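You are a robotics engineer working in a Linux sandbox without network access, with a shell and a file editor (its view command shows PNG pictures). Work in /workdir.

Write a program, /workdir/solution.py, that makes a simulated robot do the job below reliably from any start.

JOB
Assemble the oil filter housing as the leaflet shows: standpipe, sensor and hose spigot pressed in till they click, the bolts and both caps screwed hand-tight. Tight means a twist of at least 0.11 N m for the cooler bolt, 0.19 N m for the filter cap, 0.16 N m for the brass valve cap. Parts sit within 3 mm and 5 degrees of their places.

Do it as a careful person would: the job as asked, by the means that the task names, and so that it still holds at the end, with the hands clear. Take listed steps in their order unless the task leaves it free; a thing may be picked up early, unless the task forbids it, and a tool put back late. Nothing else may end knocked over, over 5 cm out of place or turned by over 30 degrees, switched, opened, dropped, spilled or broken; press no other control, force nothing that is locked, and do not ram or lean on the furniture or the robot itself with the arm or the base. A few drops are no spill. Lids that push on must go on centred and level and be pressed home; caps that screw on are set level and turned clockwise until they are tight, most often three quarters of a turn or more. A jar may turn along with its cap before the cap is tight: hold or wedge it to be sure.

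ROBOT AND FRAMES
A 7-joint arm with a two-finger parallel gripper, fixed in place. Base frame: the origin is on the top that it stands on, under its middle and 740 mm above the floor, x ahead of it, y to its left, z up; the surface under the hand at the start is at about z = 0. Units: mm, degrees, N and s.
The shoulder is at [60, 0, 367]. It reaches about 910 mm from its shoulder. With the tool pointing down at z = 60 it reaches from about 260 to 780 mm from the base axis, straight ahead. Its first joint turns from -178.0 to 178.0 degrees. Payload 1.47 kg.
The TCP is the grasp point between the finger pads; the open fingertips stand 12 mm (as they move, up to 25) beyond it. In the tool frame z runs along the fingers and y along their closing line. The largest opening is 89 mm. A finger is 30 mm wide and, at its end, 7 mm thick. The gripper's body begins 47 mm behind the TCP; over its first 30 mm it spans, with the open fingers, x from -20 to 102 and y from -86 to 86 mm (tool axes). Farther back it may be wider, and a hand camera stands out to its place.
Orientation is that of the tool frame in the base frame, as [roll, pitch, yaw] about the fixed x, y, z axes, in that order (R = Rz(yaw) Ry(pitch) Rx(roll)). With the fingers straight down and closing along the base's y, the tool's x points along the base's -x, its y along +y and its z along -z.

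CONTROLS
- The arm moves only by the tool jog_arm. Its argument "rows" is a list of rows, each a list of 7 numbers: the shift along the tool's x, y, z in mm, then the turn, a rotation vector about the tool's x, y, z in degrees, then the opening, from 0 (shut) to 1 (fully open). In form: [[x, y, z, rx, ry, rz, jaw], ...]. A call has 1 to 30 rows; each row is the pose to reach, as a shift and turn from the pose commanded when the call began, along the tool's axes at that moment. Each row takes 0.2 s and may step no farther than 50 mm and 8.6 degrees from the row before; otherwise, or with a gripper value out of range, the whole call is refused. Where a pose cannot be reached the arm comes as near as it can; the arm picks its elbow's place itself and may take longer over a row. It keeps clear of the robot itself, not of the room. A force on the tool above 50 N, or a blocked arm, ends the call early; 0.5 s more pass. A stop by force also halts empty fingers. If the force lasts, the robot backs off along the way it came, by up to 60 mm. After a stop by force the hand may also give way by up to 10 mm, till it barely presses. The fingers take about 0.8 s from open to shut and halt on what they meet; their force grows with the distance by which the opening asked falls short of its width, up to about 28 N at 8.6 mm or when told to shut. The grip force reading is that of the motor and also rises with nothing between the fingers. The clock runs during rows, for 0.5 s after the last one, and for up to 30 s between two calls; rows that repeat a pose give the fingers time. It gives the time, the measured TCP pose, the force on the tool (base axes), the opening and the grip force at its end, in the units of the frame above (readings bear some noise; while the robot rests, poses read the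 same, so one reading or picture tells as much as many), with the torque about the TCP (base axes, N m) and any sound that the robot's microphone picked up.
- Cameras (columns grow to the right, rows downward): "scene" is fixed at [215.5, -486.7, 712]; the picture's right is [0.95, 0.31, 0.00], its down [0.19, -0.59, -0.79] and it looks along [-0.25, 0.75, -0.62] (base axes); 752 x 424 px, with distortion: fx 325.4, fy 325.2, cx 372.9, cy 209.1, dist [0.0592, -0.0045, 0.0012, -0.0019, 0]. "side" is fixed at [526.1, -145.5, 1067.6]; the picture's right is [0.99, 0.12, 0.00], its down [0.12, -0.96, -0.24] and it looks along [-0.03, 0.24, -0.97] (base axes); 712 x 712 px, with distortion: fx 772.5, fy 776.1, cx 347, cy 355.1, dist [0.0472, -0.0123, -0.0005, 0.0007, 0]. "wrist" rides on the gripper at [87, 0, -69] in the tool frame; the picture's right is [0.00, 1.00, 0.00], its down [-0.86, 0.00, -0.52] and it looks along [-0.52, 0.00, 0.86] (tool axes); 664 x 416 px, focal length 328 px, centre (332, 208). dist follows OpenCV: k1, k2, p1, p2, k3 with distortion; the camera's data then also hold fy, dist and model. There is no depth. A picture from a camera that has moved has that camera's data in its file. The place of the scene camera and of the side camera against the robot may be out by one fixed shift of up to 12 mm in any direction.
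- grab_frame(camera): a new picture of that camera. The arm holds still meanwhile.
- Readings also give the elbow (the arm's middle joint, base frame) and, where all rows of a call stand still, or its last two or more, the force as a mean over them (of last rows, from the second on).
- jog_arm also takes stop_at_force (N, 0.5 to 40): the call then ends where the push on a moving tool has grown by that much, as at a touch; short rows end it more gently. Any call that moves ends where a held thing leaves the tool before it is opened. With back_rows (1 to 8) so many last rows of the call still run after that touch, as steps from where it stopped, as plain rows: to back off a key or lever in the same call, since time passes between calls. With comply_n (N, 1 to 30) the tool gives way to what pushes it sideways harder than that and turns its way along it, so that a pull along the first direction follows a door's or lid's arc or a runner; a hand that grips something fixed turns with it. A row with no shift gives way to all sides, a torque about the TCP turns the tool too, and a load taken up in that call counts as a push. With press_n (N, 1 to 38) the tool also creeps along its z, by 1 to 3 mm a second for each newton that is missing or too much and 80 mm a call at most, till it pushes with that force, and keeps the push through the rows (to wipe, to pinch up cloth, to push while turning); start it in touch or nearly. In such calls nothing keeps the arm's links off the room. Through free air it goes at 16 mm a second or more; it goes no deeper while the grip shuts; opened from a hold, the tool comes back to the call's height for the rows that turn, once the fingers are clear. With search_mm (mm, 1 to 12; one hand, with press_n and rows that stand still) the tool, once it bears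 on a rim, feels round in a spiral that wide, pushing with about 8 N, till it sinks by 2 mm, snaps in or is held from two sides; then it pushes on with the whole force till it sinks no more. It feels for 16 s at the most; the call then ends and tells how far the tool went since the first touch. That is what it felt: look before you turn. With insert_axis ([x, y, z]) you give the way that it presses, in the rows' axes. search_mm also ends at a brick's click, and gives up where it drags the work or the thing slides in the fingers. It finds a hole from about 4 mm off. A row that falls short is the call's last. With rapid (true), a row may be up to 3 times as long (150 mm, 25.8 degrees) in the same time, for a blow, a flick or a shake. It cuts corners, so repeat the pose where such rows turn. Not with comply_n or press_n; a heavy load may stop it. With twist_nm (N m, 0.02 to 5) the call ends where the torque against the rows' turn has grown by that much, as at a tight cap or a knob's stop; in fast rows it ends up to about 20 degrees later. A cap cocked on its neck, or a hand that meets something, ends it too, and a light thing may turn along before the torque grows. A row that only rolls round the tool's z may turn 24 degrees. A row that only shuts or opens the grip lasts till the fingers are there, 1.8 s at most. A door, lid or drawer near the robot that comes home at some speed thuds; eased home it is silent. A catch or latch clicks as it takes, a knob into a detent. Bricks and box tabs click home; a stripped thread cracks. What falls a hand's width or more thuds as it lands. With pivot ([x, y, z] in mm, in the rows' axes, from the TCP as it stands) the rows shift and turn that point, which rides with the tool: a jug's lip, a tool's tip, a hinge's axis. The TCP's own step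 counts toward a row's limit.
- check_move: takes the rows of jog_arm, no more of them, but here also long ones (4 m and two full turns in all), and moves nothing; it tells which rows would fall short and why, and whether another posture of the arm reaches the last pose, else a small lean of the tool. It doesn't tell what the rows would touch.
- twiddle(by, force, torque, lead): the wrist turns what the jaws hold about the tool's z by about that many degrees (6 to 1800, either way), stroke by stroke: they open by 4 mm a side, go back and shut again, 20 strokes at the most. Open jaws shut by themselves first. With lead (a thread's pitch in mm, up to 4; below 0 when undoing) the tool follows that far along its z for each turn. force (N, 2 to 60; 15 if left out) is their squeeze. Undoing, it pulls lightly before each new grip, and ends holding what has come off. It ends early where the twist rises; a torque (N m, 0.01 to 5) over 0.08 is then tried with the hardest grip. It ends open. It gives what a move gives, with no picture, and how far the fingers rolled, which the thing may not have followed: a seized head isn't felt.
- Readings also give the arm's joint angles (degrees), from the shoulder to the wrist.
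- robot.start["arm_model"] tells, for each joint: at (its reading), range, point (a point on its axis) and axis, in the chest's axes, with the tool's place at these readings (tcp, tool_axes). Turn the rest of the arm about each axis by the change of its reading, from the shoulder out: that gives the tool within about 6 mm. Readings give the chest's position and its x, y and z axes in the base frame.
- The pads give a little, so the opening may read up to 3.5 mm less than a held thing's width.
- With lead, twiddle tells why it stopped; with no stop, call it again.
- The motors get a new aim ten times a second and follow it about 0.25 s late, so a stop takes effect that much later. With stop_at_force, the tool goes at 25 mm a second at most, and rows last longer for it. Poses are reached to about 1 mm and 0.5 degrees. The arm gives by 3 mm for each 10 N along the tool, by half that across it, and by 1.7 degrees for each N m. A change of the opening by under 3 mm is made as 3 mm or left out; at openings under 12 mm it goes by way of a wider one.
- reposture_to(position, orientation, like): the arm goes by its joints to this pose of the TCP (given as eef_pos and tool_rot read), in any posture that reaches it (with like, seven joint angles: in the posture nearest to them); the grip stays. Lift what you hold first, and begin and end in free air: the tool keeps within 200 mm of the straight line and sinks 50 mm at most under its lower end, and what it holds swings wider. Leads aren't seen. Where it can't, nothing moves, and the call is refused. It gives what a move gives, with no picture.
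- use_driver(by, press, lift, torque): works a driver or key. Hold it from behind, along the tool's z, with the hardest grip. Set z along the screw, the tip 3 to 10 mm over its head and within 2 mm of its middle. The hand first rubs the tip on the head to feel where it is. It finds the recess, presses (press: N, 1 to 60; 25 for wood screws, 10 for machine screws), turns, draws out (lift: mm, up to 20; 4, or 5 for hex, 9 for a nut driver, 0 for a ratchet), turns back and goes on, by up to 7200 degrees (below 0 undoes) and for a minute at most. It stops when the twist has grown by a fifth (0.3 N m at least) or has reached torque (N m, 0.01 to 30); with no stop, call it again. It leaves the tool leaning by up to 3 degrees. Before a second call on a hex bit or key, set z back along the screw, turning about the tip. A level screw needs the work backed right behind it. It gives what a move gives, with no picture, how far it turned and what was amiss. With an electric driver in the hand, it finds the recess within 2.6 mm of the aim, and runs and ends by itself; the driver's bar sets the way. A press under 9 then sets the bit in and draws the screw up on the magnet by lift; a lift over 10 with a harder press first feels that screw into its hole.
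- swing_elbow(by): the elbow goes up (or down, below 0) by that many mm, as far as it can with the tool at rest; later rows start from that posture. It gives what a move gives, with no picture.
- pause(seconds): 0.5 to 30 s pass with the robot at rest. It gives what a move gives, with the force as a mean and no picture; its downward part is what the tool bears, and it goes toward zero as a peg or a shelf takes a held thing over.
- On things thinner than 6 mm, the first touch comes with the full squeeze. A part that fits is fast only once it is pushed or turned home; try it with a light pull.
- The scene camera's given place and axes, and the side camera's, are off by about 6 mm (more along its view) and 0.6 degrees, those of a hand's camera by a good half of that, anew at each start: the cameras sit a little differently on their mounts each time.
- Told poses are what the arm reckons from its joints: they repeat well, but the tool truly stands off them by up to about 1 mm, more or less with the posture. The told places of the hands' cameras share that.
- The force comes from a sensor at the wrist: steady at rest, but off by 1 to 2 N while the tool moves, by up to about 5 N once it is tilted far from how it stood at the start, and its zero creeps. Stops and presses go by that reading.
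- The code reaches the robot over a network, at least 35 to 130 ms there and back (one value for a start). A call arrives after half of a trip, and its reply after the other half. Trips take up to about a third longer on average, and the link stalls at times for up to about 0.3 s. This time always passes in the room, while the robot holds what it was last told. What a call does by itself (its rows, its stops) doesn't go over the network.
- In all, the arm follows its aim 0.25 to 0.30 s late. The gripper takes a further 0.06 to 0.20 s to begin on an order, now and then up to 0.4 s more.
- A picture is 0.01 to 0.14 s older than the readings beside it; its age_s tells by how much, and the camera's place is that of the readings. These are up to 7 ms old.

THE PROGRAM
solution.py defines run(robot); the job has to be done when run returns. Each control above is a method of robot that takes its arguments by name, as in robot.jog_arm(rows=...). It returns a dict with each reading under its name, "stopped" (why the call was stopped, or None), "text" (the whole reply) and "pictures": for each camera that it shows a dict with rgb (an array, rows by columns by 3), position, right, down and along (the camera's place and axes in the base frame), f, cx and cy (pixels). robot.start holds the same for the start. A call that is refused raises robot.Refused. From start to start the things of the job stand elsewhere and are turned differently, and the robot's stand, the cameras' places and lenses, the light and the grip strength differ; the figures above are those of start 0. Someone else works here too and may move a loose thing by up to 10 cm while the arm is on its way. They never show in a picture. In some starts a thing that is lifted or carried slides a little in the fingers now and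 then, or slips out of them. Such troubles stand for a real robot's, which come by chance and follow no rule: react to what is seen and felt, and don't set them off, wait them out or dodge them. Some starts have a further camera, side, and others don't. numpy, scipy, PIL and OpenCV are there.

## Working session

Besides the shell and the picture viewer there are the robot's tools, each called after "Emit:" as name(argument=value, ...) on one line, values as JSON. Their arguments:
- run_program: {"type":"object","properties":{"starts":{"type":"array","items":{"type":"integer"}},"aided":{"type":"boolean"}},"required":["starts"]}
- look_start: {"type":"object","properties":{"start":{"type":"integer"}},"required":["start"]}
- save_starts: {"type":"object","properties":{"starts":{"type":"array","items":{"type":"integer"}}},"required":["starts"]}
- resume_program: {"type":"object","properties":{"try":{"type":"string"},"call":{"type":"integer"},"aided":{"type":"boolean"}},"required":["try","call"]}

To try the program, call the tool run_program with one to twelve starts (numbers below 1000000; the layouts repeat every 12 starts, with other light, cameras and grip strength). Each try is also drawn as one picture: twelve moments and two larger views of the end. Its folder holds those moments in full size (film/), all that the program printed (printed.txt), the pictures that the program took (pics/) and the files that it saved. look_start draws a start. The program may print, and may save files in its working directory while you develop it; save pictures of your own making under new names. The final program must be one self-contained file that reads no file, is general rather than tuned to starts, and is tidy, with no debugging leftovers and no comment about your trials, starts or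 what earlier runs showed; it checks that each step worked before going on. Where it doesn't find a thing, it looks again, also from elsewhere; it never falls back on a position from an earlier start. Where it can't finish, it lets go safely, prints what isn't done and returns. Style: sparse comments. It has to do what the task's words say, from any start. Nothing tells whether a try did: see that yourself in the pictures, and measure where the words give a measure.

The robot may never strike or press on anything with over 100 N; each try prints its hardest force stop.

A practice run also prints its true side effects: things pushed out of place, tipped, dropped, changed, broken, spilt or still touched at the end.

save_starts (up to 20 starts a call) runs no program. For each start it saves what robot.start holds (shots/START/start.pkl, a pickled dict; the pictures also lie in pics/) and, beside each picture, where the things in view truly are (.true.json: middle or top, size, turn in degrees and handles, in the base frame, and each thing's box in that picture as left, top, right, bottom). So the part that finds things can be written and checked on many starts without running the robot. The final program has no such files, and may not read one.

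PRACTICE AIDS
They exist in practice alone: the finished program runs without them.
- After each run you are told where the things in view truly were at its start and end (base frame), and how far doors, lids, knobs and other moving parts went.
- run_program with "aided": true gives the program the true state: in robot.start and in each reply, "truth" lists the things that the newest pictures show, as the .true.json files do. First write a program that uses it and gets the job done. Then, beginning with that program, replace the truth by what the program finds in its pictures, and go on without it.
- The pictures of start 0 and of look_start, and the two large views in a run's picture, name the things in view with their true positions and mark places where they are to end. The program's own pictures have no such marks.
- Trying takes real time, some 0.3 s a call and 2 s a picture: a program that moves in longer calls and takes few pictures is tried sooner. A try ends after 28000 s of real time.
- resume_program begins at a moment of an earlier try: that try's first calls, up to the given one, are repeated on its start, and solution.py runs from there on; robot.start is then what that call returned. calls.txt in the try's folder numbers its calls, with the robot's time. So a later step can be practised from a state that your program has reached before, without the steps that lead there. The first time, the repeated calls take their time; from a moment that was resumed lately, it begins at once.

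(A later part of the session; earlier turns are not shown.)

Emit:
run_program(starts=[72,73,74,75,76,77,78,79,80,81,82,83], aided=true)

```text
start 72: the program ran to its end; ended at 2424 s after 1068 calls; force stops 0; side effects: none; picture: runs/030_start72/film.png
truly, at the start (base frame, mm): large orange seal middle [649.0, 110.0, 33.0], turned 8.0 degrees; small green seal middle [756.0, 125.0, 33.0], turned 8.0 degrees; small green seal middle [809.0, 133.0, 33.0], turned 8.0 degrees; large orange seal middle [703.0, 118.0, 33.0], turned 8.0 degrees; new oil cooler middle [436.0, -46.0, 24.0], turned -153.0 degrees; oil filter middle [257.0, 327.0, 36.0], turned -23.0 degrees; valve piston middle [635.0, 213.0, 35.0], turned 8.0 degrees; valve spring middle [795.0, 236.0, 31.0], turned 8.0 degrees; cooler bolt middle [603.0, 10.0, 9.0], turned 128.0 degrees; cooler bolt middle [736.0, 36.0, 9.0], turned 68.0 degrees; cooler bolt middle [417.0, 267.0, 9.0], turned -37.0 degrees; cooler bolt middle [652.0, 353.0, 9.0], turned -141.0 degrees; white standpipe middle [353.0, 300.0, 13.0], turned 8.0 degrees; filter cap middle [179.0, 198.0, 31.0], turned 58.0 degrees; brass valve cap middle [734.0, 280.0, 48.0], turned 8.0 degrees; oil pressure sensor middle [588.0, 204.0, 11.0], turned 115.0 degrees
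truly, at the end (base frame, mm): large orange seal middle [424.0, 165.0, 45.0], turned 121.0 degrees; small green seal middle [487.0, 165.0, 45.0], turned -172.0 degrees; small green seal middle [424.0, 205.0, 45.0], turned 25.0 degrees; large orange seal middle [487.0, 205.0, 45.0], turned 158.0 degrees; new oil cooler middle [455.0, 185.0, 68.0], turned 180.0 degrees; oil filter middle [310.0, 185.0, 84.0], turned -82.0 degrees; valve piston middle [366.0, 117.0, 58.0], turned -112.0 degrees; valve spring middle [367.0, 117.0, 74.0], turned 149.0 degrees; cooler bolt middle [389.0, 213.0, 51.0], turned 70.0 degrees; cooler bolt middle [521.0, 213.0, 51.0], turned -123.0 degrees; cooler bolt middle [521.0, 157.0, 51.0], turned -32.0 degrees; cooler bolt middle [389.0, 157.0, 51.0], turned -133.0 degrees; white standpipe middle [310.0, 185.0, 76.0], turned -99.0 degrees; filter cap middle [310.0, 185.0, 104.0], turned -30.0 degrees; brass valve cap middle [366.0, 117.0, 66.0], turned 137.0 degrees; oil pressure sensor middle [436.0, 117.0, 51.0], turned 97.0 degrees
leaflet score 0.6
bolt: the bolt slipped out of the fingers
The oil filter housing is assembled.

start 73: the program ran to its end; ended at 2272 s after 957 calls; force stops 0; side effects: none; picture: runs/030_start73/film.png
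truly, at the start (base frame, mm): large orange seal middle [262.0, -505.0, 33.0], turned -90.0 degrees; small green seal middle [262.0, -613.0, 33.0], turned -90.0 degrees; small green seal middle [263.0, -667.0, 33.0], turned -90.0 degrees; large orange seal middle [262.0, -559.0, 33.0], turned -90.0 degrees; new oil cooler middle [178.0, -10.0, 24.0], turned -92.0 degrees; oil filter middle [385.0, -47.0, 36.0], turned -147.0 degrees; valve piston middle [366.0, -504.0, 35.0], turned -90.0 degrees; valve spring middle [367.0, -666.0, 31.0], turned -90.0 degrees; cooler bolt middle [39.0, -682.0, 9.0], turned -70.0 degrees; cooler bolt middle [189.0, -669.0, 9.0], turned -54.0 degrees; cooler bolt middle [89.0, -437.0, 9.0], turned 44.0 degrees; cooler bolt middle [378.0, -397.0, 9.0], turned -79.0 degrees; white standpipe middle [128.0, -344.0, 13.0], turned -20.0 degrees; filter cap middle [558.0, -82.0, 31.0], turned 180.0 degrees; brass valve cap middle [418.0, -612.0, 48.0], turned -90.0 degrees; oil pressure sensor middle [403.0, -317.0, 11.0], turned 81.0 degrees
truly, at the end (base frame, mm): large orange seal middle [265.0, -324.0, 45.0], turned -89.0 degrees; small green seal middle [265.0, -387.0, 45.0], turned -129.0 degrees; small green seal middle [305.0, -323.0, 45.0], turned 39.0 degrees; large orange seal middle [305.0, -388.0, 45.0], turned -90.0 degrees; new oil cooler middle [285.0, -355.0, 68.0], turned -90.0 degrees; oil filter middle [285.0, -210.0, 84.0], turned -133.0 degrees; valve piston middle [217.0, -266.0, 58.0], turned 150.0 degrees; valve spring middle [216.0, -265.0, 74.0], turned 139.0 degrees; cooler bolt middle [257.0, -289.0, 51.0], turned -126.0 degrees; cooler bolt middle [257.0, -421.0, 51.0], turned -148.0 degrees; cooler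 bolt middle [313.0, -421.0, 51.0], turned -138.0 degrees; cooler bolt middle [313.0, -289.0, 51.0], turned 74.0 degrees; white standpipe middle [285.0, -210.0, 76.0], turned -121.0 degrees; filter cap middle [285.0, -210.0, 104.0], turned 33.0 degrees; brass valve cap middle [217.0, -266.0, 66.0], turned -109.0 degrees; oil pressure sensor middle [217.0, -336.0, 51.0], turned -136.0 degrees
leaflet score 0.72
The oil filter housing is assembled.

start 74: the program ran to its end; ended at 2320 s after 1006 calls; force stops 0; side effects: none; picture: runs/030_start74/film.png
truly, at the start (base frame, mm): large orange seal middle [383.0, 203.0, 33.0], turned -180.0 degrees; small green seal middle [275.0, 203.0, 33.0], turned 180.0 degrees; small green seal middle [221.0, 203.0, 33.0], turned 180.0 degrees; large orange seal middle [329.0, 203.0, 33.0], turned -180.0 degrees; new oil cooler middle [864.0, 232.0, 24.0], turned -145.0 degrees; oil filter middle [839.0, -56.0, 36.0], turned 135.0 degrees; valve piston middle [383.0, 99.0, 35.0], turned 180.0 degrees; valve spring middle [221.0, 99.0, 31.0], turned 180.0 degrees; cooler bolt middle [401.0, 278.0, 9.0], turned 139.0 degrees; cooler bolt middle [277.0, 257.0, 9.0], turned -5.0 degrees; cooler bolt middle [514.0, 273.0, 9.0], turned 80.0 degrees; cooler bolt middle [409.0, -33.0, 9.0], turned 67.0 degrees; white standpipe middle [431.0, 109.0, 13.0], turned 153.0 degrees; filter cap middle [741.0, 2.0, 31.0], turned -9.0 degrees; brass valve cap middle [275.0, 47.0, 48.0], turned -180.0 degrees; oil pressure sensor middle [622.0, -35.0, 11.0], turned -71.0 degrees
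truly, at the end (base frame, mm): large orange seal middle [578.0, 135.0, 45.0], turned 89.0 degrees; small green seal middle [513.0, 135.0, 45.0], turned 54.0 degrees; small green seal middle [578.0, 95.0, 45.0], turned 58.0 degrees; large orange seal middle [514.0, 95.0, 45.0], turned -120.0 degrees; new oil cooler middle [545.0, 115.0, 68.0], turned -180.0 degrees; oil filter middle [690.0, 115.0, 84.0], turned 149.0 degrees; valve piston middle [634.0, 183.0, 58.0], turned 120.0 degrees; valve spring middle [634.0, 183.0, 74.0], turned -62.0 degrees; cooler bolt middle [479.0, 87.0, 51.0], turned 96.0 degrees; cooler bolt middle [611.0, 143.0, 51.0], turned 106.0 degrees; cooler bolt middle [611.0, 87.0, 51.0], turned 58.0 degrees; cooler bolt middle [479.0, 143.0, 51.0], turned 53.0 degrees; white standpipe middle [690.0, 115.0, 76.0], turned 96.0 degrees; filter cap middle [690.0, 115.0, 104.0], turned -140.0 degrees; brass valve cap middle [634.0, 183.0, 66.0], turned 159.0 degrees; oil pressure sensor middle [564.0, 183.0, 51.0], turned -137.0 degrees
leaflet score 0.62
The oil filter housing is assembled.

start 75: the program ran to its end; ended at 2341 s after 1005 calls; force stops 0; side effects: none; picture: runs/030_start75/film.png
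truly, at the start (base frame, mm): large orange seal middle [505.0, -271.0, 33.0], turned -42.0 degrees; small green seal middle [585.0, -343.0, 33.0], turned -42.0 degrees; small green seal middle [625.0, -379.0, 33.0], turned -42.0 degrees; large orange seal middle [545.0, -307.0, 33.0], turned -42.0 degrees; new oil cooler middle [236.0, -126.0, 24.0], turned -45.0 degrees; oil filter middle [440.0, 8.0, 36.0], turned 48.0 degrees; valve piston middle [575.0, -194.0, 35.0], turned -42.0 degrees; valve spring middle [695.0, -302.0, 31.0], turned -42.0 degrees; cooler bolt middle [533.0, -437.0, 9.0], turned 108.0 degrees; cooler bolt middle [577.0, -61.0, 9.0], turned -25.0 degrees; cooler bolt middle [364.0, -323.0, 9.0], turned -131.0 degrees; cooler bolt middle [751.0, -388.0, 9.0], turned 4.0 degrees; white standpipe middle [755.0, -195.0, 13.0], turned -162.0 degrees; filter cap middle [222.0, 192.0, 31.0], turned -108.0 degrees; brass valve cap middle [690.0, -227.0, 48.0], turned -42.0 degrees; oil pressure sensor middle [512.0, -103.0, 19.0], turned 139.0 degrees
truly, at the end (base frame, mm): large orange seal middle [490.0, -129.0, 45.0], turned 116.0 degrees; small green seal middle [461.0, -157.0, 45.0], turned 18.0 degrees; small green seal middle [444.0, -83.0, 45.0], turned 1.0 degrees; large orange seal middle [416.0, -112.0, 45.0], turned 131.0 degrees; new oil cooler middle [453.0, -120.0, 68.0], turned -45.0 degrees; oil filter middle [350.0, -18.0, 84.0], turned 66.0 degrees; valve piston middle [342.0, -105.0, 58.0], turned -41.0 degrees; valve spring middle [341.0, -105.0, 74.0], turned -85.0 degrees; cooler bolt middle [386.0, -93.0, 51.0], turned -85.0 degrees; cooler bolt middle [426.0, -54.0, 51.0], turned -92.0 degrees; cooler bolt middle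 [519.0, -147.0, 51.0], turned -98.0 degrees; cooler bolt middle [479.0, -187.0, 51.0], turned -81.0 degrees; white standpipe middle [350.0, -18.0, 76.0], turned -82.0 degrees; filter cap middle [350.0, -18.0, 104.0], turned -57.0 degrees; brass valve cap middle [342.0, -105.0, 66.0], turned -96.0 degrees; oil pressure sensor middle [391.0, -155.0, 51.0], turned -102.0 degrees
leaflet score 0.68
  route: reposture_to was refused: it found no way there; nothing moved
standpipe: the standpipe slipped out of the fingers
The oil filter housing is assembled.

start 76: the program ran to its end; ended at 3238 s after 1467 calls; force stops 0; side effects: none; picture: runs/030_start76/film.png
truly, at the start (base frame, mm): large orange seal middle [596.0, 158.0, 33.0], turned -6.0 degrees; small green seal middle [703.0, 147.0, 33.0], turned -6.0 degrees; small green seal middle [757.0, 141.0, 33.0], turned -6.0 degrees; large orange seal middle [650.0, 153.0, 33.0], turned -6.0 degrees; new oil cooler middle [236.0, 376.0, 24.0], turned -12.0 degrees; oil filter middle [371.0, 359.0, 36.0], turned -16.0 degrees; valve piston middle [607.0, 262.0, 35.0], turned -6.0 degrees; valve spring middle [768.0, 244.0, 31.0], turned -6.0 degrees; cooler bolt middle [480.0, 293.0, 17.0], turned 145.0 degrees; cooler bolt middle [570.0, -13.0, 9.0], turned 88.0 degrees; cooler bolt middle [660.0, 441.0, 9.0], turned -30.0 degrees; cooler bolt middle [836.0, 230.0, 9.0], turned -107.0 degrees; white standpipe middle [608.0, 59.0, 13.0], turned 91.0 degrees; filter cap middle [297.0, 92.0, 31.0], turned 30.0 degrees; brass valve cap middle [720.0, 302.0, 48.0], turned -6.0 degrees; oil pressure sensor middle [442.0, 312.0, 11.0], turned 43.0 degrees
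truly, at the end (base frame, mm): large orange seal middle [488.0, 255.0, 45.0], turned -60.0 degrees; small green seal middle [423.0, 255.0, 45.0], turned -41.0 degrees; small green seal middle [487.0, 215.0, 45.0], turned -23.0 degrees; large orange seal middle [423.0, 215.0, 45.0], turned -56.0 degrees; new oil cooler middle [455.0, 235.0, 68.0], turned 0.0 degrees; oil filter middle [310.0, 235.0, 84.0], turned -46.0 degrees; valve piston middle [366.0, 167.0, 58.0], turned -148.0 degrees; valve spring middle [366.0, 167.0, 74.0], turned 117.0 degrees; cooler bolt middle [521.0, 207.0, 51.0], turned -164.0 degrees; cooler bolt middle [389.0, 263.0, 51.0], turned 90.0 degrees; cooler bolt middle [521.0, 263.0, 51.0], turned -30.0 degrees; cooler bolt middle [389.0, 207.0, 51.0], turned -111.0 degrees; white standpipe middle [310.0, 235.0, 76.0], turned -53.0 degrees; filter cap middle [310.0, 235.0, 104.0], turned 24.0 degrees; brass valve cap middle [366.0, 167.0, 66.0], turned -156.0 degrees; oil pressure sensor middle [436.0, 167.0, 51.0], turned -62.0 degrees
leaflet score 0.52
bolt: the part is not seen where it was
bolt: the part is not seen where it was
The oil filter housing is assembled.

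start 77: the program ran to its end; ended at 2342 s after 992 calls; force stops 0; side effects: none; picture: runs/030_start77/film.png
truly, at the start (base frame, mm): large orange seal middle [517.0, 197.0, 33.0], turned 0.0 degrees; small green seal middle [625.0, 197.0, 33.0], turned 0.0 degrees; small green seal middle [679.0, 197.0, 33.0], turned 0.0 degrees; large orange seal middle [571.0, 197.0, 33.0], turned 0.0 degrees; new oil cooler middle [-43.0, 356.0, 24.0], turned 145.0 degrees; oil filter middle [361.0, 421.0, 36.0], turned -143.0 degrees; valve piston middle [517.0, 301.0, 35.0], turned 0.0 degrees; valve spring middle [679.0, 301.0, 31.0], turned 0.0 degrees; cooler bolt middle [512.0, 134.0, 7.0], turned 81.0 degrees; cooler bolt middle [291.0, 129.0, 9.0], turned 172.0 degrees; cooler bolt middle [473.0, 415.0, 9.0], turned 97.0 degrees; cooler bolt middle [551.0, 426.0, 9.0], turned -143.0 degrees; white standpipe middle [498.0, 88.0, 13.0], turned -171.0 degrees; filter cap middle [223.0, 378.0, 31.0], turned 144.0 degrees; brass valve cap middle [625.0, 353.0, 48.0], turned 0.0 degrees; oil pressure sensor middle [716.0, 148.0, 11.0], turned 83.0 degrees
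truly, at the end (base frame, mm): large orange seal middle [387.0, 305.0, 45.0], turned 69.0 degrees; small green seal middle [323.0, 305.0, 45.0], turned -172.0 degrees; small green seal middle [387.0, 265.0, 45.0], turned -136.0 degrees; large orange seal middle [323.0, 265.0, 45.0], turned -69.0 degrees; new oil cooler middle [355.0, 285.0, 68.0], turned -180.0 degrees; oil filter middle [210.0, 284.0, 84.0], turned -52.0 degrees; valve piston middle [266.0, 217.0, 58.0], turned 67.0 degrees; valve spring middle [266.0, 216.0, 74.0], turned -2.0 degrees; cooler bolt middle [289.0, 313.0, 51.0], turned -160.0 degrees; cooler bolt middle [289.0, 257.0, 51.0], turned -110.0 degrees; cooler bolt middle [421.0, 313.0, 51.0], turned -66.0 degrees; cooler bolt middle [421.0, 257.0, 51.0], turned -35.0 degrees; white standpipe middle [210.0, 285.0, 76.0], turned -72.0 degrees; filter cap middle [210.0, 285.0, 104.0], turned -4.0 degrees; brass valve cap middle [266.0, 217.0, 66.0], turned 42.0 degrees; oil pressure sensor middle [336.0, 217.0, 51.0], turned -32.0 degrees
leaflet score 0.58
cooler: the part did not go into its seat
filter cap: the part is not seen where it was
The oil filter housing is assembled.

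start 78: the program ran to its end; ended at 2204 s after 932 calls; force stops 0; side effects: none; picture: runs/030_start78/film.png
truly, at the start (base frame, mm): large orange seal middle [470.0, -262.0, 33.0], turned -45.0 degrees; small green seal middle [546.0, -338.0, 33.0], turned -45.0 degrees; small green seal middle [584.0, -376.0, 33.0], turned -45.0 degrees; large orange seal middle [508.0, -300.0, 33.0], turned -45.0 degrees; new oil cooler middle [167.0, -145.0, 24.0], turned -152.0 degrees; oil filter middle [247.0, 110.0, 36.0], turned 81.0 degrees; valve piston middle [543.0, -188.0, 35.0], turned -45.0 degrees; valve spring middle [658.0, -303.0, 31.0], turned -45.0 degrees; cooler bolt middle [537.0, -41.0, 9.0], turned 169.0 degrees; cooler bolt middle [345.0, -266.0, 9.0], turned 8.0 degrees; cooler bolt middle [603.0, -65.0, 9.0], turned -45.0 degrees; cooler bolt middle [571.0, -498.0, 9.0], turned 166.0 degrees; white standpipe middle [402.0, -248.0, 13.0], turned -76.0 degrees; filter cap middle [225.0, 330.0, 31.0], turned 97.0 degrees; brass valve cap middle [656.0, -228.0, 48.0], turned -45.0 degrees; oil pressure sensor middle [441.0, 53.0, 11.0], turned -59.0 degrees
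truly, at the end (base frame, mm): large orange seal middle [381.0, -76.0, 45.0], turned -39.0 degrees; small green seal middle [409.0, -48.0, 45.0], turned -171.0 degrees; small green seal middle [426.0, -122.0, 45.0], turned 165.0 degrees; large orange seal middle [454.0, -94.0, 45.0], turned 22.0 degrees; new oil cooler middle [417.0, -85.0, 68.0], turned -45.0 degrees; oil filter middle [314.0, 18.0, 84.0], turned 27.0 degrees; valve piston middle [306.0, -70.0, 58.0], turned -75.0 degrees; valve spring middle [306.0, -70.0, 74.0], turned -93.0 degrees; cooler bolt middle [444.0, -151.0, 51.0], turned -88.0 degrees; cooler bolt middle [390.0, -18.0, 51.0], turned 163.0 degrees; cooler bolt middle [484.0, -112.0, 51.0], turned -88.0 degrees; cooler bolt middle [351.0, -58.0, 51.0], turned -127.0 degrees; white standpipe middle [315.0, 18.0, 76.0], turned 119.0 degrees; filter cap middle [315.0, 18.0, 104.0], turned -124.0 degrees; brass valve cap middle [306.0, -70.0, 66.0], turned 118.0 degrees; oil pressure sensor middle [356.0, -120.0, 51.0], turned -107.0 degrees
leaflet score 0.59
  route: reposture_to was refused: it found no way there; nothing moved
  route: reposture_to was refused: it found no way there; nothing moved
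  route: reposture_to was refused: it found no way there; nothing moved
The oil filter housing is assembled.

start 79: the program ran to its end; ended at 2607 s after 1090 calls; force stops 0; side effects: none; picture: runs/030_start79/film.png
truly, at the start (base frame, mm): large orange seal middle [576.0, 100.0, 33.0], turned 0.0 degrees; small green seal middle [684.0, 100.0, 33.0], turned 0.0 degrees; small green seal middle [738.0, 100.0, 33.0], turned 0.0 degrees; large orange seal middle [630.0, 100.0, 33.0], turned 0.0 degrees; new oil cooler middle [290.0, -49.0, 24.0], turned 89.0 degrees; oil filter middle [118.0, 305.0, 36.0], turned 154.0 degrees; valve piston middle [576.0, 204.0, 35.0], turned 0.0 degrees; valve spring middle [738.0, 204.0, 31.0], turned 0.0 degrees; cooler bolt middle [640.0, -69.0, 9.0], turned 106.0 degrees; cooler bolt middle [683.0, 383.0, 9.0], turned -29.0 degrees; cooler bolt middle [522.0, 135.0, 7.0], turned 14.0 degrees; cooler bolt middle [504.0, 178.0, 11.0], turned -10.0 degrees; white standpipe middle [823.0, 192.0, 13.0], turned -31.0 degrees; filter cap middle [5.0, 394.0, 31.0], turned 11.0 degrees; brass valve cap middle [684.0, 256.0, 48.0], turned 0.0 degrees; oil pressure sensor middle [469.0, 265.0, 11.0], turned 106.0 degrees
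truly, at the end (base frame, mm): large orange seal middle [437.0, 205.0, 45.0], turned 171.0 degrees; small green seal middle [437.0, 165.0, 45.0], turned -45.0 degrees; small green seal middle [374.0, 205.0, 45.0], turned 60.0 degrees; large orange seal middle [373.0, 165.0, 45.0], turned -53.0 degrees; new oil cooler middle [405.0, 185.0, 68.0], turned 0.0 degrees; oil filter middle [260.0, 185.0, 84.0], turned 46.0 degrees; valve piston middle [316.0, 117.0, 58.0], turned -7.0 degrees; valve spring middle [315.0, 117.0, 74.0], turned -145.0 degrees; cooler bolt middle [339.0, 213.0, 51.0], turned 118.0 degrees; cooler bolt middle [471.0, 213.0, 51.0], turned -11.0 degrees; cooler bolt middle [339.0, 157.0, 51.0], turned -146.0 degrees; cooler bolt middle [471.0, 157.0, 51.0], turned -40.0 degrees; white standpipe middle [260.0, 185.0, 76.0], turned -54.0 degrees; filter cap middle [260.0, 185.0, 104.0], turned -27.0 degrees; brass valve cap middle [316.0, 117.0, 66.0], turned 150.0 degrees; oil pressure sensor middle [386.0, 117.0, 51.0], turned -17.0 degrees
leaflet score 0.59
  route: reposture_to was refused: it found no way there; nothing moved
filter: the part is not seen where it was
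filter: the fingers did not close on the part
The oil filter housing is assembled.

start 80: the program ran to its end; ended at 2559 s after 1084 calls; force stops 0; side effects: none; picture: runs/030_start80/film.png
truly, at the start (base frame, mm): large orange seal middle [226.0, 434.0, 33.0], turned 45.0 degrees; small green seal middle [303.0, 511.0, 33.0], turned 45.0 degrees; small green seal middle [341.0, 549.0, 33.0], turned 45.0 degrees; large orange seal middle [264.0, 472.0, 33.0], turned 45.0 degrees; new oil cooler middle [-239.0, 90.0, 24.0], turned -121.0 degrees; oil filter middle [-71.0, 443.0, 36.0], turned 72.0 degrees; valve piston middle [153.0, 508.0, 35.0], turned 45.0 degrees; valve spring middle [267.0, 622.0, 31.0], turned 45.0 degrees; cooler bolt middle [226.0, 257.0, 9.0], turned 79.0 degrees; cooler bolt middle [116.0, 647.0, 9.0], turned -91.0 degrees; cooler bolt middle [394.0, 586.0, 9.0], turned -163.0 degrees; cooler bolt middle [464.0, 577.0, 9.0], turned -113.0 degrees; white standpipe middle [302.0, 688.0, 13.0], turned -72.0 degrees; filter cap middle [-213.0, 305.0, 31.0], turned 97.0 degrees; brass valve cap middle [192.0, 621.0, 48.0], turned 45.0 degrees; oil pressure sensor middle [254.0, 301.0, 11.0], turned 106.0 degrees
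truly, at the end (base frame, mm): large orange seal middle [41.0, 346.0, 45.0], turned -13.0 degrees; small green seal middle [13.0, 374.0, 45.0], turned -1.0 degrees; small green seal middle [86.0, 391.0, 45.0], turned -171.0 degrees; large orange seal middle [58.0, 419.0, 45.0], turned 165.0 degrees; new oil cooler middle [50.0, 382.0, 68.0], turned -135.0 degrees; oil filter middle [-53.0, 279.0, 84.0], turned 58.0 degrees; valve piston middle [35.0, 271.0, 58.0], turned 98.0 degrees; valve spring middle [35.0, 270.0, 74.0], turned 95.0 degrees; cooler bolt middle [76.0, 448.0, 51.0], turned -19.0 degrees; cooler bolt middle [-17.0, 355.0, 51.0], turned 167.0 degrees; cooler bolt middle [23.0, 315.0, 51.0], turned -24.0 degrees; cooler bolt middle [116.0, 409.0, 51.0], turned -170.0 degrees; white standpipe middle [-53.0, 279.0, 76.0], turned 54.0 degrees; filter cap middle [-53.0, 279.0, 104.0], turned 86.0 degrees; brass valve cap middle [35.0, 271.0, 66.0], turned -3.0 degrees; oil pressure sensor middle [84.0, 320.0, 51.0], turned 129.0 degrees
leaflet score 0.66
  route: the green seal slipped out of the fingers
green seal: the green seal slipped out of the fingers
bolt: the bolt slipped out of the fingers
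The oil filter housing is assembled.

start 81: the program ran to its end; ended at 2482 s after 1072 calls; force stops 0; side effects: none; picture: runs/030_start81/film.png
truly, at the start (base frame, mm): large orange seal middle [567.0, 197.0, 33.0], turned 0.0 degrees; small green seal middle [675.0, 197.0, 33.0], turned 0.0 degrees; small green seal middle [729.0, 197.0, 33.0], turned 0.0 degrees; large orange seal middle [621.0, 197.0, 33.0], turned 0.0 degrees; new oil cooler middle [63.0, 274.0, 24.0], turned 24.0 degrees; oil filter middle [352.0, 101.0, 36.0], turned -106.0 degrees; valve piston middle [567.0, 301.0, 35.0], turned 0.0 degrees; valve spring middle [729.0, 301.0, 31.0], turned 0.0 degrees; cooler bolt middle [341.0, 173.0, 9.0], turned -90.0 degrees; cooler bolt middle [607.0, 546.0, 9.0], turned 51.0 degrees; cooler bolt middle [718.0, 137.0, 9.0], turned 24.0 degrees; cooler bolt middle [381.0, 412.0, 9.0], turned 47.0 degrees; white standpipe middle [521.0, 262.0, 13.0], turned 179.0 degrees; filter cap middle [255.0, 376.0, 31.0], turned -93.0 degrees; brass valve cap middle [675.0, 353.0, 48.0], turned 0.0 degrees; oil pressure sensor middle [810.0, 261.0, 11.0], turned 133.0 degrees
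truly, at the end (base frame, mm): large orange seal middle [373.0, 265.0, 45.0], turned -113.0 degrees; small green seal middle [437.0, 265.0, 45.0], turned -7.0 degrees; small green seal middle [374.0, 305.0, 45.0], turned -67.0 degrees; large orange seal middle [437.0, 305.0, 45.0], turned 167.0 degrees; new oil cooler middle [405.0, 285.0, 68.0], turned -180.0 degrees; oil filter middle [260.0, 285.0, 84.0], turned -46.0 degrees; valve piston middle [316.0, 217.0, 58.0], turned -157.0 degrees; valve spring middle [316.0, 218.0, 74.0], turned -132.0 degrees; cooler bolt middle [471.0, 313.0, 51.0], turned -81.0 degrees; cooler bolt middle [471.0, 257.0, 51.0], turned -43.0 degrees; cooler bolt middle [339.0, 257.0, 51.0], turned -69.0 degrees; cooler bolt middle [339.0, 313.0, 51.0], turned 131.0 degrees; white standpipe middle [260.0, 285.0, 76.0], turned -96.0 degrees; filter cap middle [260.0, 285.0, 104.0], turned -9.0 degrees; brass valve cap middle [316.0, 217.0, 66.0], turned 39.0 degrees; oil pressure sensor middle [386.0, 217.0, 51.0], turned -58.0 degrees
leaflet score 0.6
bolt: the fingers met something on the way down
The oil filter housing is assembled.

start 82: the program ran to its end; ended at 2578 s after 1096 calls; force stops 0; side effects: none; picture: runs/030_start82/film.png
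truly, at the start (base frame, mm): large orange seal middle [417.0, 197.0, 33.0], turned 0.0 degrees; small green seal middle [525.0, 197.0, 33.0], turned 0.0 degrees; small green seal middle [579.0, 197.0, 33.0], turned 0.0 degrees; large orange seal middle [471.0, 197.0, 33.0], turned 0.0 degrees; new oil cooler middle [14.0, 393.0, 24.0], turned 3.0 degrees; oil filter middle [226.0, 415.0, 36.0], turned -45.0 degrees; valve piston middle [417.0, 301.0, 35.0], turned 0.0 degrees; valve spring middle [579.0, 301.0, 31.0], turned 0.0 degrees; cooler bolt middle [216.0, 366.0, 9.0], turned -84.0 degrees; cooler bolt middle [564.0, 110.0, 9.0], turned -155.0 degrees; cooler bolt middle [529.0, 440.0, 9.0], turned 31.0 degrees; cooler bolt middle [655.0, 324.0, 9.0], turned 123.0 degrees; white standpipe middle [359.0, 365.0, 13.0], turned 54.0 degrees; filter cap middle [-160.0, 391.0, 31.0], turned -33.0 degrees; brass valve cap middle [525.0, 353.0, 48.0], turned 0.0 degrees; oil pressure sensor middle [666.0, 241.0, 11.0], turned 177.0 degrees
truly, at the end (base frame, mm): large orange seal middle [223.0, 265.0, 45.0], turned 78.0 degrees; small green seal middle [224.0, 305.0, 45.0], turned -23.0 degrees; small green seal middle [287.0, 265.0, 45.0], turned 171.0 degrees; large orange seal middle [287.0, 305.0, 45.0], turned -23.0 degrees; new oil cooler middle [255.0, 285.0, 68.0], turned 0.0 degrees; oil filter middle [110.0, 285.0, 84.0], turned -18.0 degrees; valve piston middle [166.0, 217.0, 58.0], turned -45.0 degrees; valve spring middle [166.0, 217.0, 74.0], turned 36.0 degrees; cooler bolt middle [321.0, 257.0, 51.0], turned 90.0 degrees; cooler bolt middle [189.0, 257.0, 51.0], turned -80.0 degrees; cooler bolt middle [189.0, 313.0, 51.0], turned -27.0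 degrees; cooler bolt middle [321.0, 313.0, 51.0], turned -28.0 degrees; white standpipe middle [110.0, 285.0, 76.0], turned 54.0 degrees; filter cap middle [110.0, 285.0, 104.0], turned 49.0 degrees; brass valve cap middle [166.0, 217.0, 66.0], turned 44.0 degrees; oil pressure sensor middle [236.0, 217.0, 51.0], turned -30.0 degrees
leaflet score 0.66
bolt: the part is not seen where it was
  route: reposture_to was refused: it found no way there; nothing moved
  route: the spring slipped out of the fingers
spring: the spring slipped out of the fingers
The oil filter housing is assembled.

start 83: the program ran to its end; ended at 2549 s after 1062 calls; force stops 0; side effects: none; picture: runs/030_start83/film.png
truly, at the start (base frame, mm): large orange seal middle [628.0, 79.0, 33.0], turned 0.0 degrees; small green seal middle [736.0, 79.0, 33.0], turned 0.0 degrees; small green seal middle [790.0, 78.0, 33.0], turned 0.0 degrees; large orange seal middle [682.0, 79.0, 33.0], turned 0.0 degrees; new oil cooler middle [209.0, 113.0, 24.0], turned 27.0 degrees; oil filter middle [248.0, 257.0, 36.0], turned 21.0 degrees; valve piston middle [628.0, 183.0, 35.0], turned 0.0 degrees; valve spring middle [790.0, 182.0, 31.0], turned 0.0 degrees; cooler bolt middle [369.0, 186.0, 17.0], turned 171.0 degrees; cooler bolt middle [865.0, 129.0, 9.0], turned -120.0 degrees; cooler bolt middle [475.0, 315.0, 9.0], turned -101.0 degrees; cooler bolt middle [751.0, 358.0, 9.0], turned -112.0 degrees; white standpipe middle [747.0, -17.0, 13.0], turned 70.0 degrees; filter cap middle [52.0, 308.0, 31.0], turned 25.0 degrees; brass valve cap middle [736.0, 235.0, 48.0], turned 0.0 degrees; oil pressure sensor middle [761.0, 27.0, 11.0], turned -55.0 degrees
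truly, at the end (base frame, mm): large orange seal middle [473.0, 215.0, 45.0], turned 155.0 degrees; small green seal middle [538.0, 215.0, 45.0], turned 30.0 degrees; small green seal middle [473.0, 255.0, 45.0], turned 14.0 degrees; large orange seal middle [537.0, 255.0, 45.0], turned -157.0 degrees; new oil cooler middle [505.0, 235.0, 68.0], turned 0.0 degrees; oil filter middle [360.0, 235.0, 84.0], turned 75.0 degrees; valve piston middle [416.0, 167.0, 58.0], turned 126.0 degrees; valve spring middle [416.0, 166.0, 74.0], turned 13.0 degrees; cooler bolt middle [439.0, 207.0, 51.0], turned -31.0 degrees; cooler bolt middle [571.0, 207.0, 51.0], turned -123.0 degrees; cooler bolt middle [439.0, 263.0, 51.0], turned -129.0 degrees; cooler bolt middle [571.0, 263.0, 51.0], turned -102.0 degrees; white standpipe middle [360.0, 235.0, 76.0], turned -129.0 degrees; filter cap middle [360.0, 235.0, 104.0], turned -30.0 degrees; brass valve cap middle [416.0, 167.0, 66.0], turned -125.0 degrees; oil pressure sensor middle [486.0, 167.0, 51.0], turned -47.0 degrees
leaflet score 0.55
The oil filter housing is assembled.
```

```bash
cd /workdir && export OMP_NUM_THREADS=1
cp -r src src_bak4; cat t_end.py; python3 t_end.py 030; cat t_short.py | head -30
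```

```text
import glob,pickle,sys
for run in sorted(glob.glob(f'runs/{sys.argv[1]}*')):
    last={}
    with open(run+'/views.pkl','rb') as f:
        try:
            while True:
                e=pickle.load(f)
                for t in e['truth'] or []:
                    if 'bolt' not in t['name'] and 'seal' not in t['name']: last[t['name']]=t
        except EOFError: pass
    print(run[-3:],' '.join(f"{k.split()[-1][:5]}:{t['centre'][2]:.0f}/{t.get('tilt')}" for k,t in last.items()))
print(t)
t72 coole:68/0 filte:84/0 pisto:58/1 sprin:74/1 stand:76/0 cap:172/4 cap:66/0 senso:51/0
t73 coole:68/0 filte:84/0 pisto:58/2 sprin:74/2 stand:76/0 cap:171/0 cap:66/0 senso:51/0
t74 coole:68/0 filte:84/0 pisto:58/1 sprin:74/1 stand:76/0 cap:172/0 cap:66/0 senso:51/0
t75 coole:68/0 filte:84/0 pisto:58/1 sprin:74/1 stand:76/0 cap:172/0 cap:66/0 senso:51/0
t76 coole:68/0 filte:84/0 pisto:58/1 sprin:74/1 stand:76/0 cap:171/0 cap:66/0 senso:51/0
t77 coole:68/0 filte:84/0 pisto:58/2 sprin:74/2 stand:76/0 cap:172/0 cap:66/0 senso:51/0
t78 coole:68/0 filte:84/0 pisto:58/0 sprin:74/0 stand:76/0 cap:172/0 cap:66/0 senso:51/0
t79 coole:68/0 filte:84/0 pisto:58/1 sprin:74/1 stand:76/0 cap:172/0 cap:66/0 senso:51/0
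t80 coole:68/0 filte:84/0 pisto:58/2 sprin:74/2 stand:76/0 cap:172/0 cap:66/0 senso:51/0
t81 coole:68/0 filte:84/0 pisto:58/2 sprin:74/2 stand:76/0 cap:172/1 cap:66/0 senso:51/0
t82 coole:68/0 filte:84/0 pisto:58/1 sprin:74/1 stand:76/0 cap:172/0 cap:66/0 senso:51/0
t83 coole:68/0 filte:84/0 pisto:58/1 sprin:74/1 stand:76/0 cap:172/0 cap:66/0 senso:51/0 spigo:56/0
{'name': 'hose spigot', 'centre': [548.0, 167.0, 56.0], 'size': [25.0, 25.0, 49.0], 'yaw': -54.0, 'tilt': 0, 'foot_top_z': [31.0, 80.0]}
import re,glob,sys,numpy as np
# jog calls without options whose measured shift differs much from the asked one
for f in sorted(glob.glob('runs/02[89]_*/trace.txt')+glob.glob('runs/03*_*/trace.txt')):
    prev=None
    for l in open(f):
        m=re.match(r'(\d+) ([\d.]+) w\d+ (\w+) (.*?) p \[(.*?)\] F \[(.*?)\]',l)
        if not m: continue
        p=np.array(m[5].split(),float); F=np.array(m[6].split(),float)
        if m[3]=='jog_arm' and prev is not None and 'stopped' not in l:
            row=np.array(re.search(r'array\(\[(.*?)\]',m[4])[1].split(','),float)
            d=abs(np.linalg.norm(p-prev)-np.linalg.norm(row[:3]))
            if d>5 and np.linalg.norm(F)<6 and np.linalg.norm(prevF)<6 and 'press_n' not in l: print(f[5:16],m[1],row[:6],m[4].split(')')[1],'moved',(p-prev).round(1))
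        prev,prevF=p,F
```

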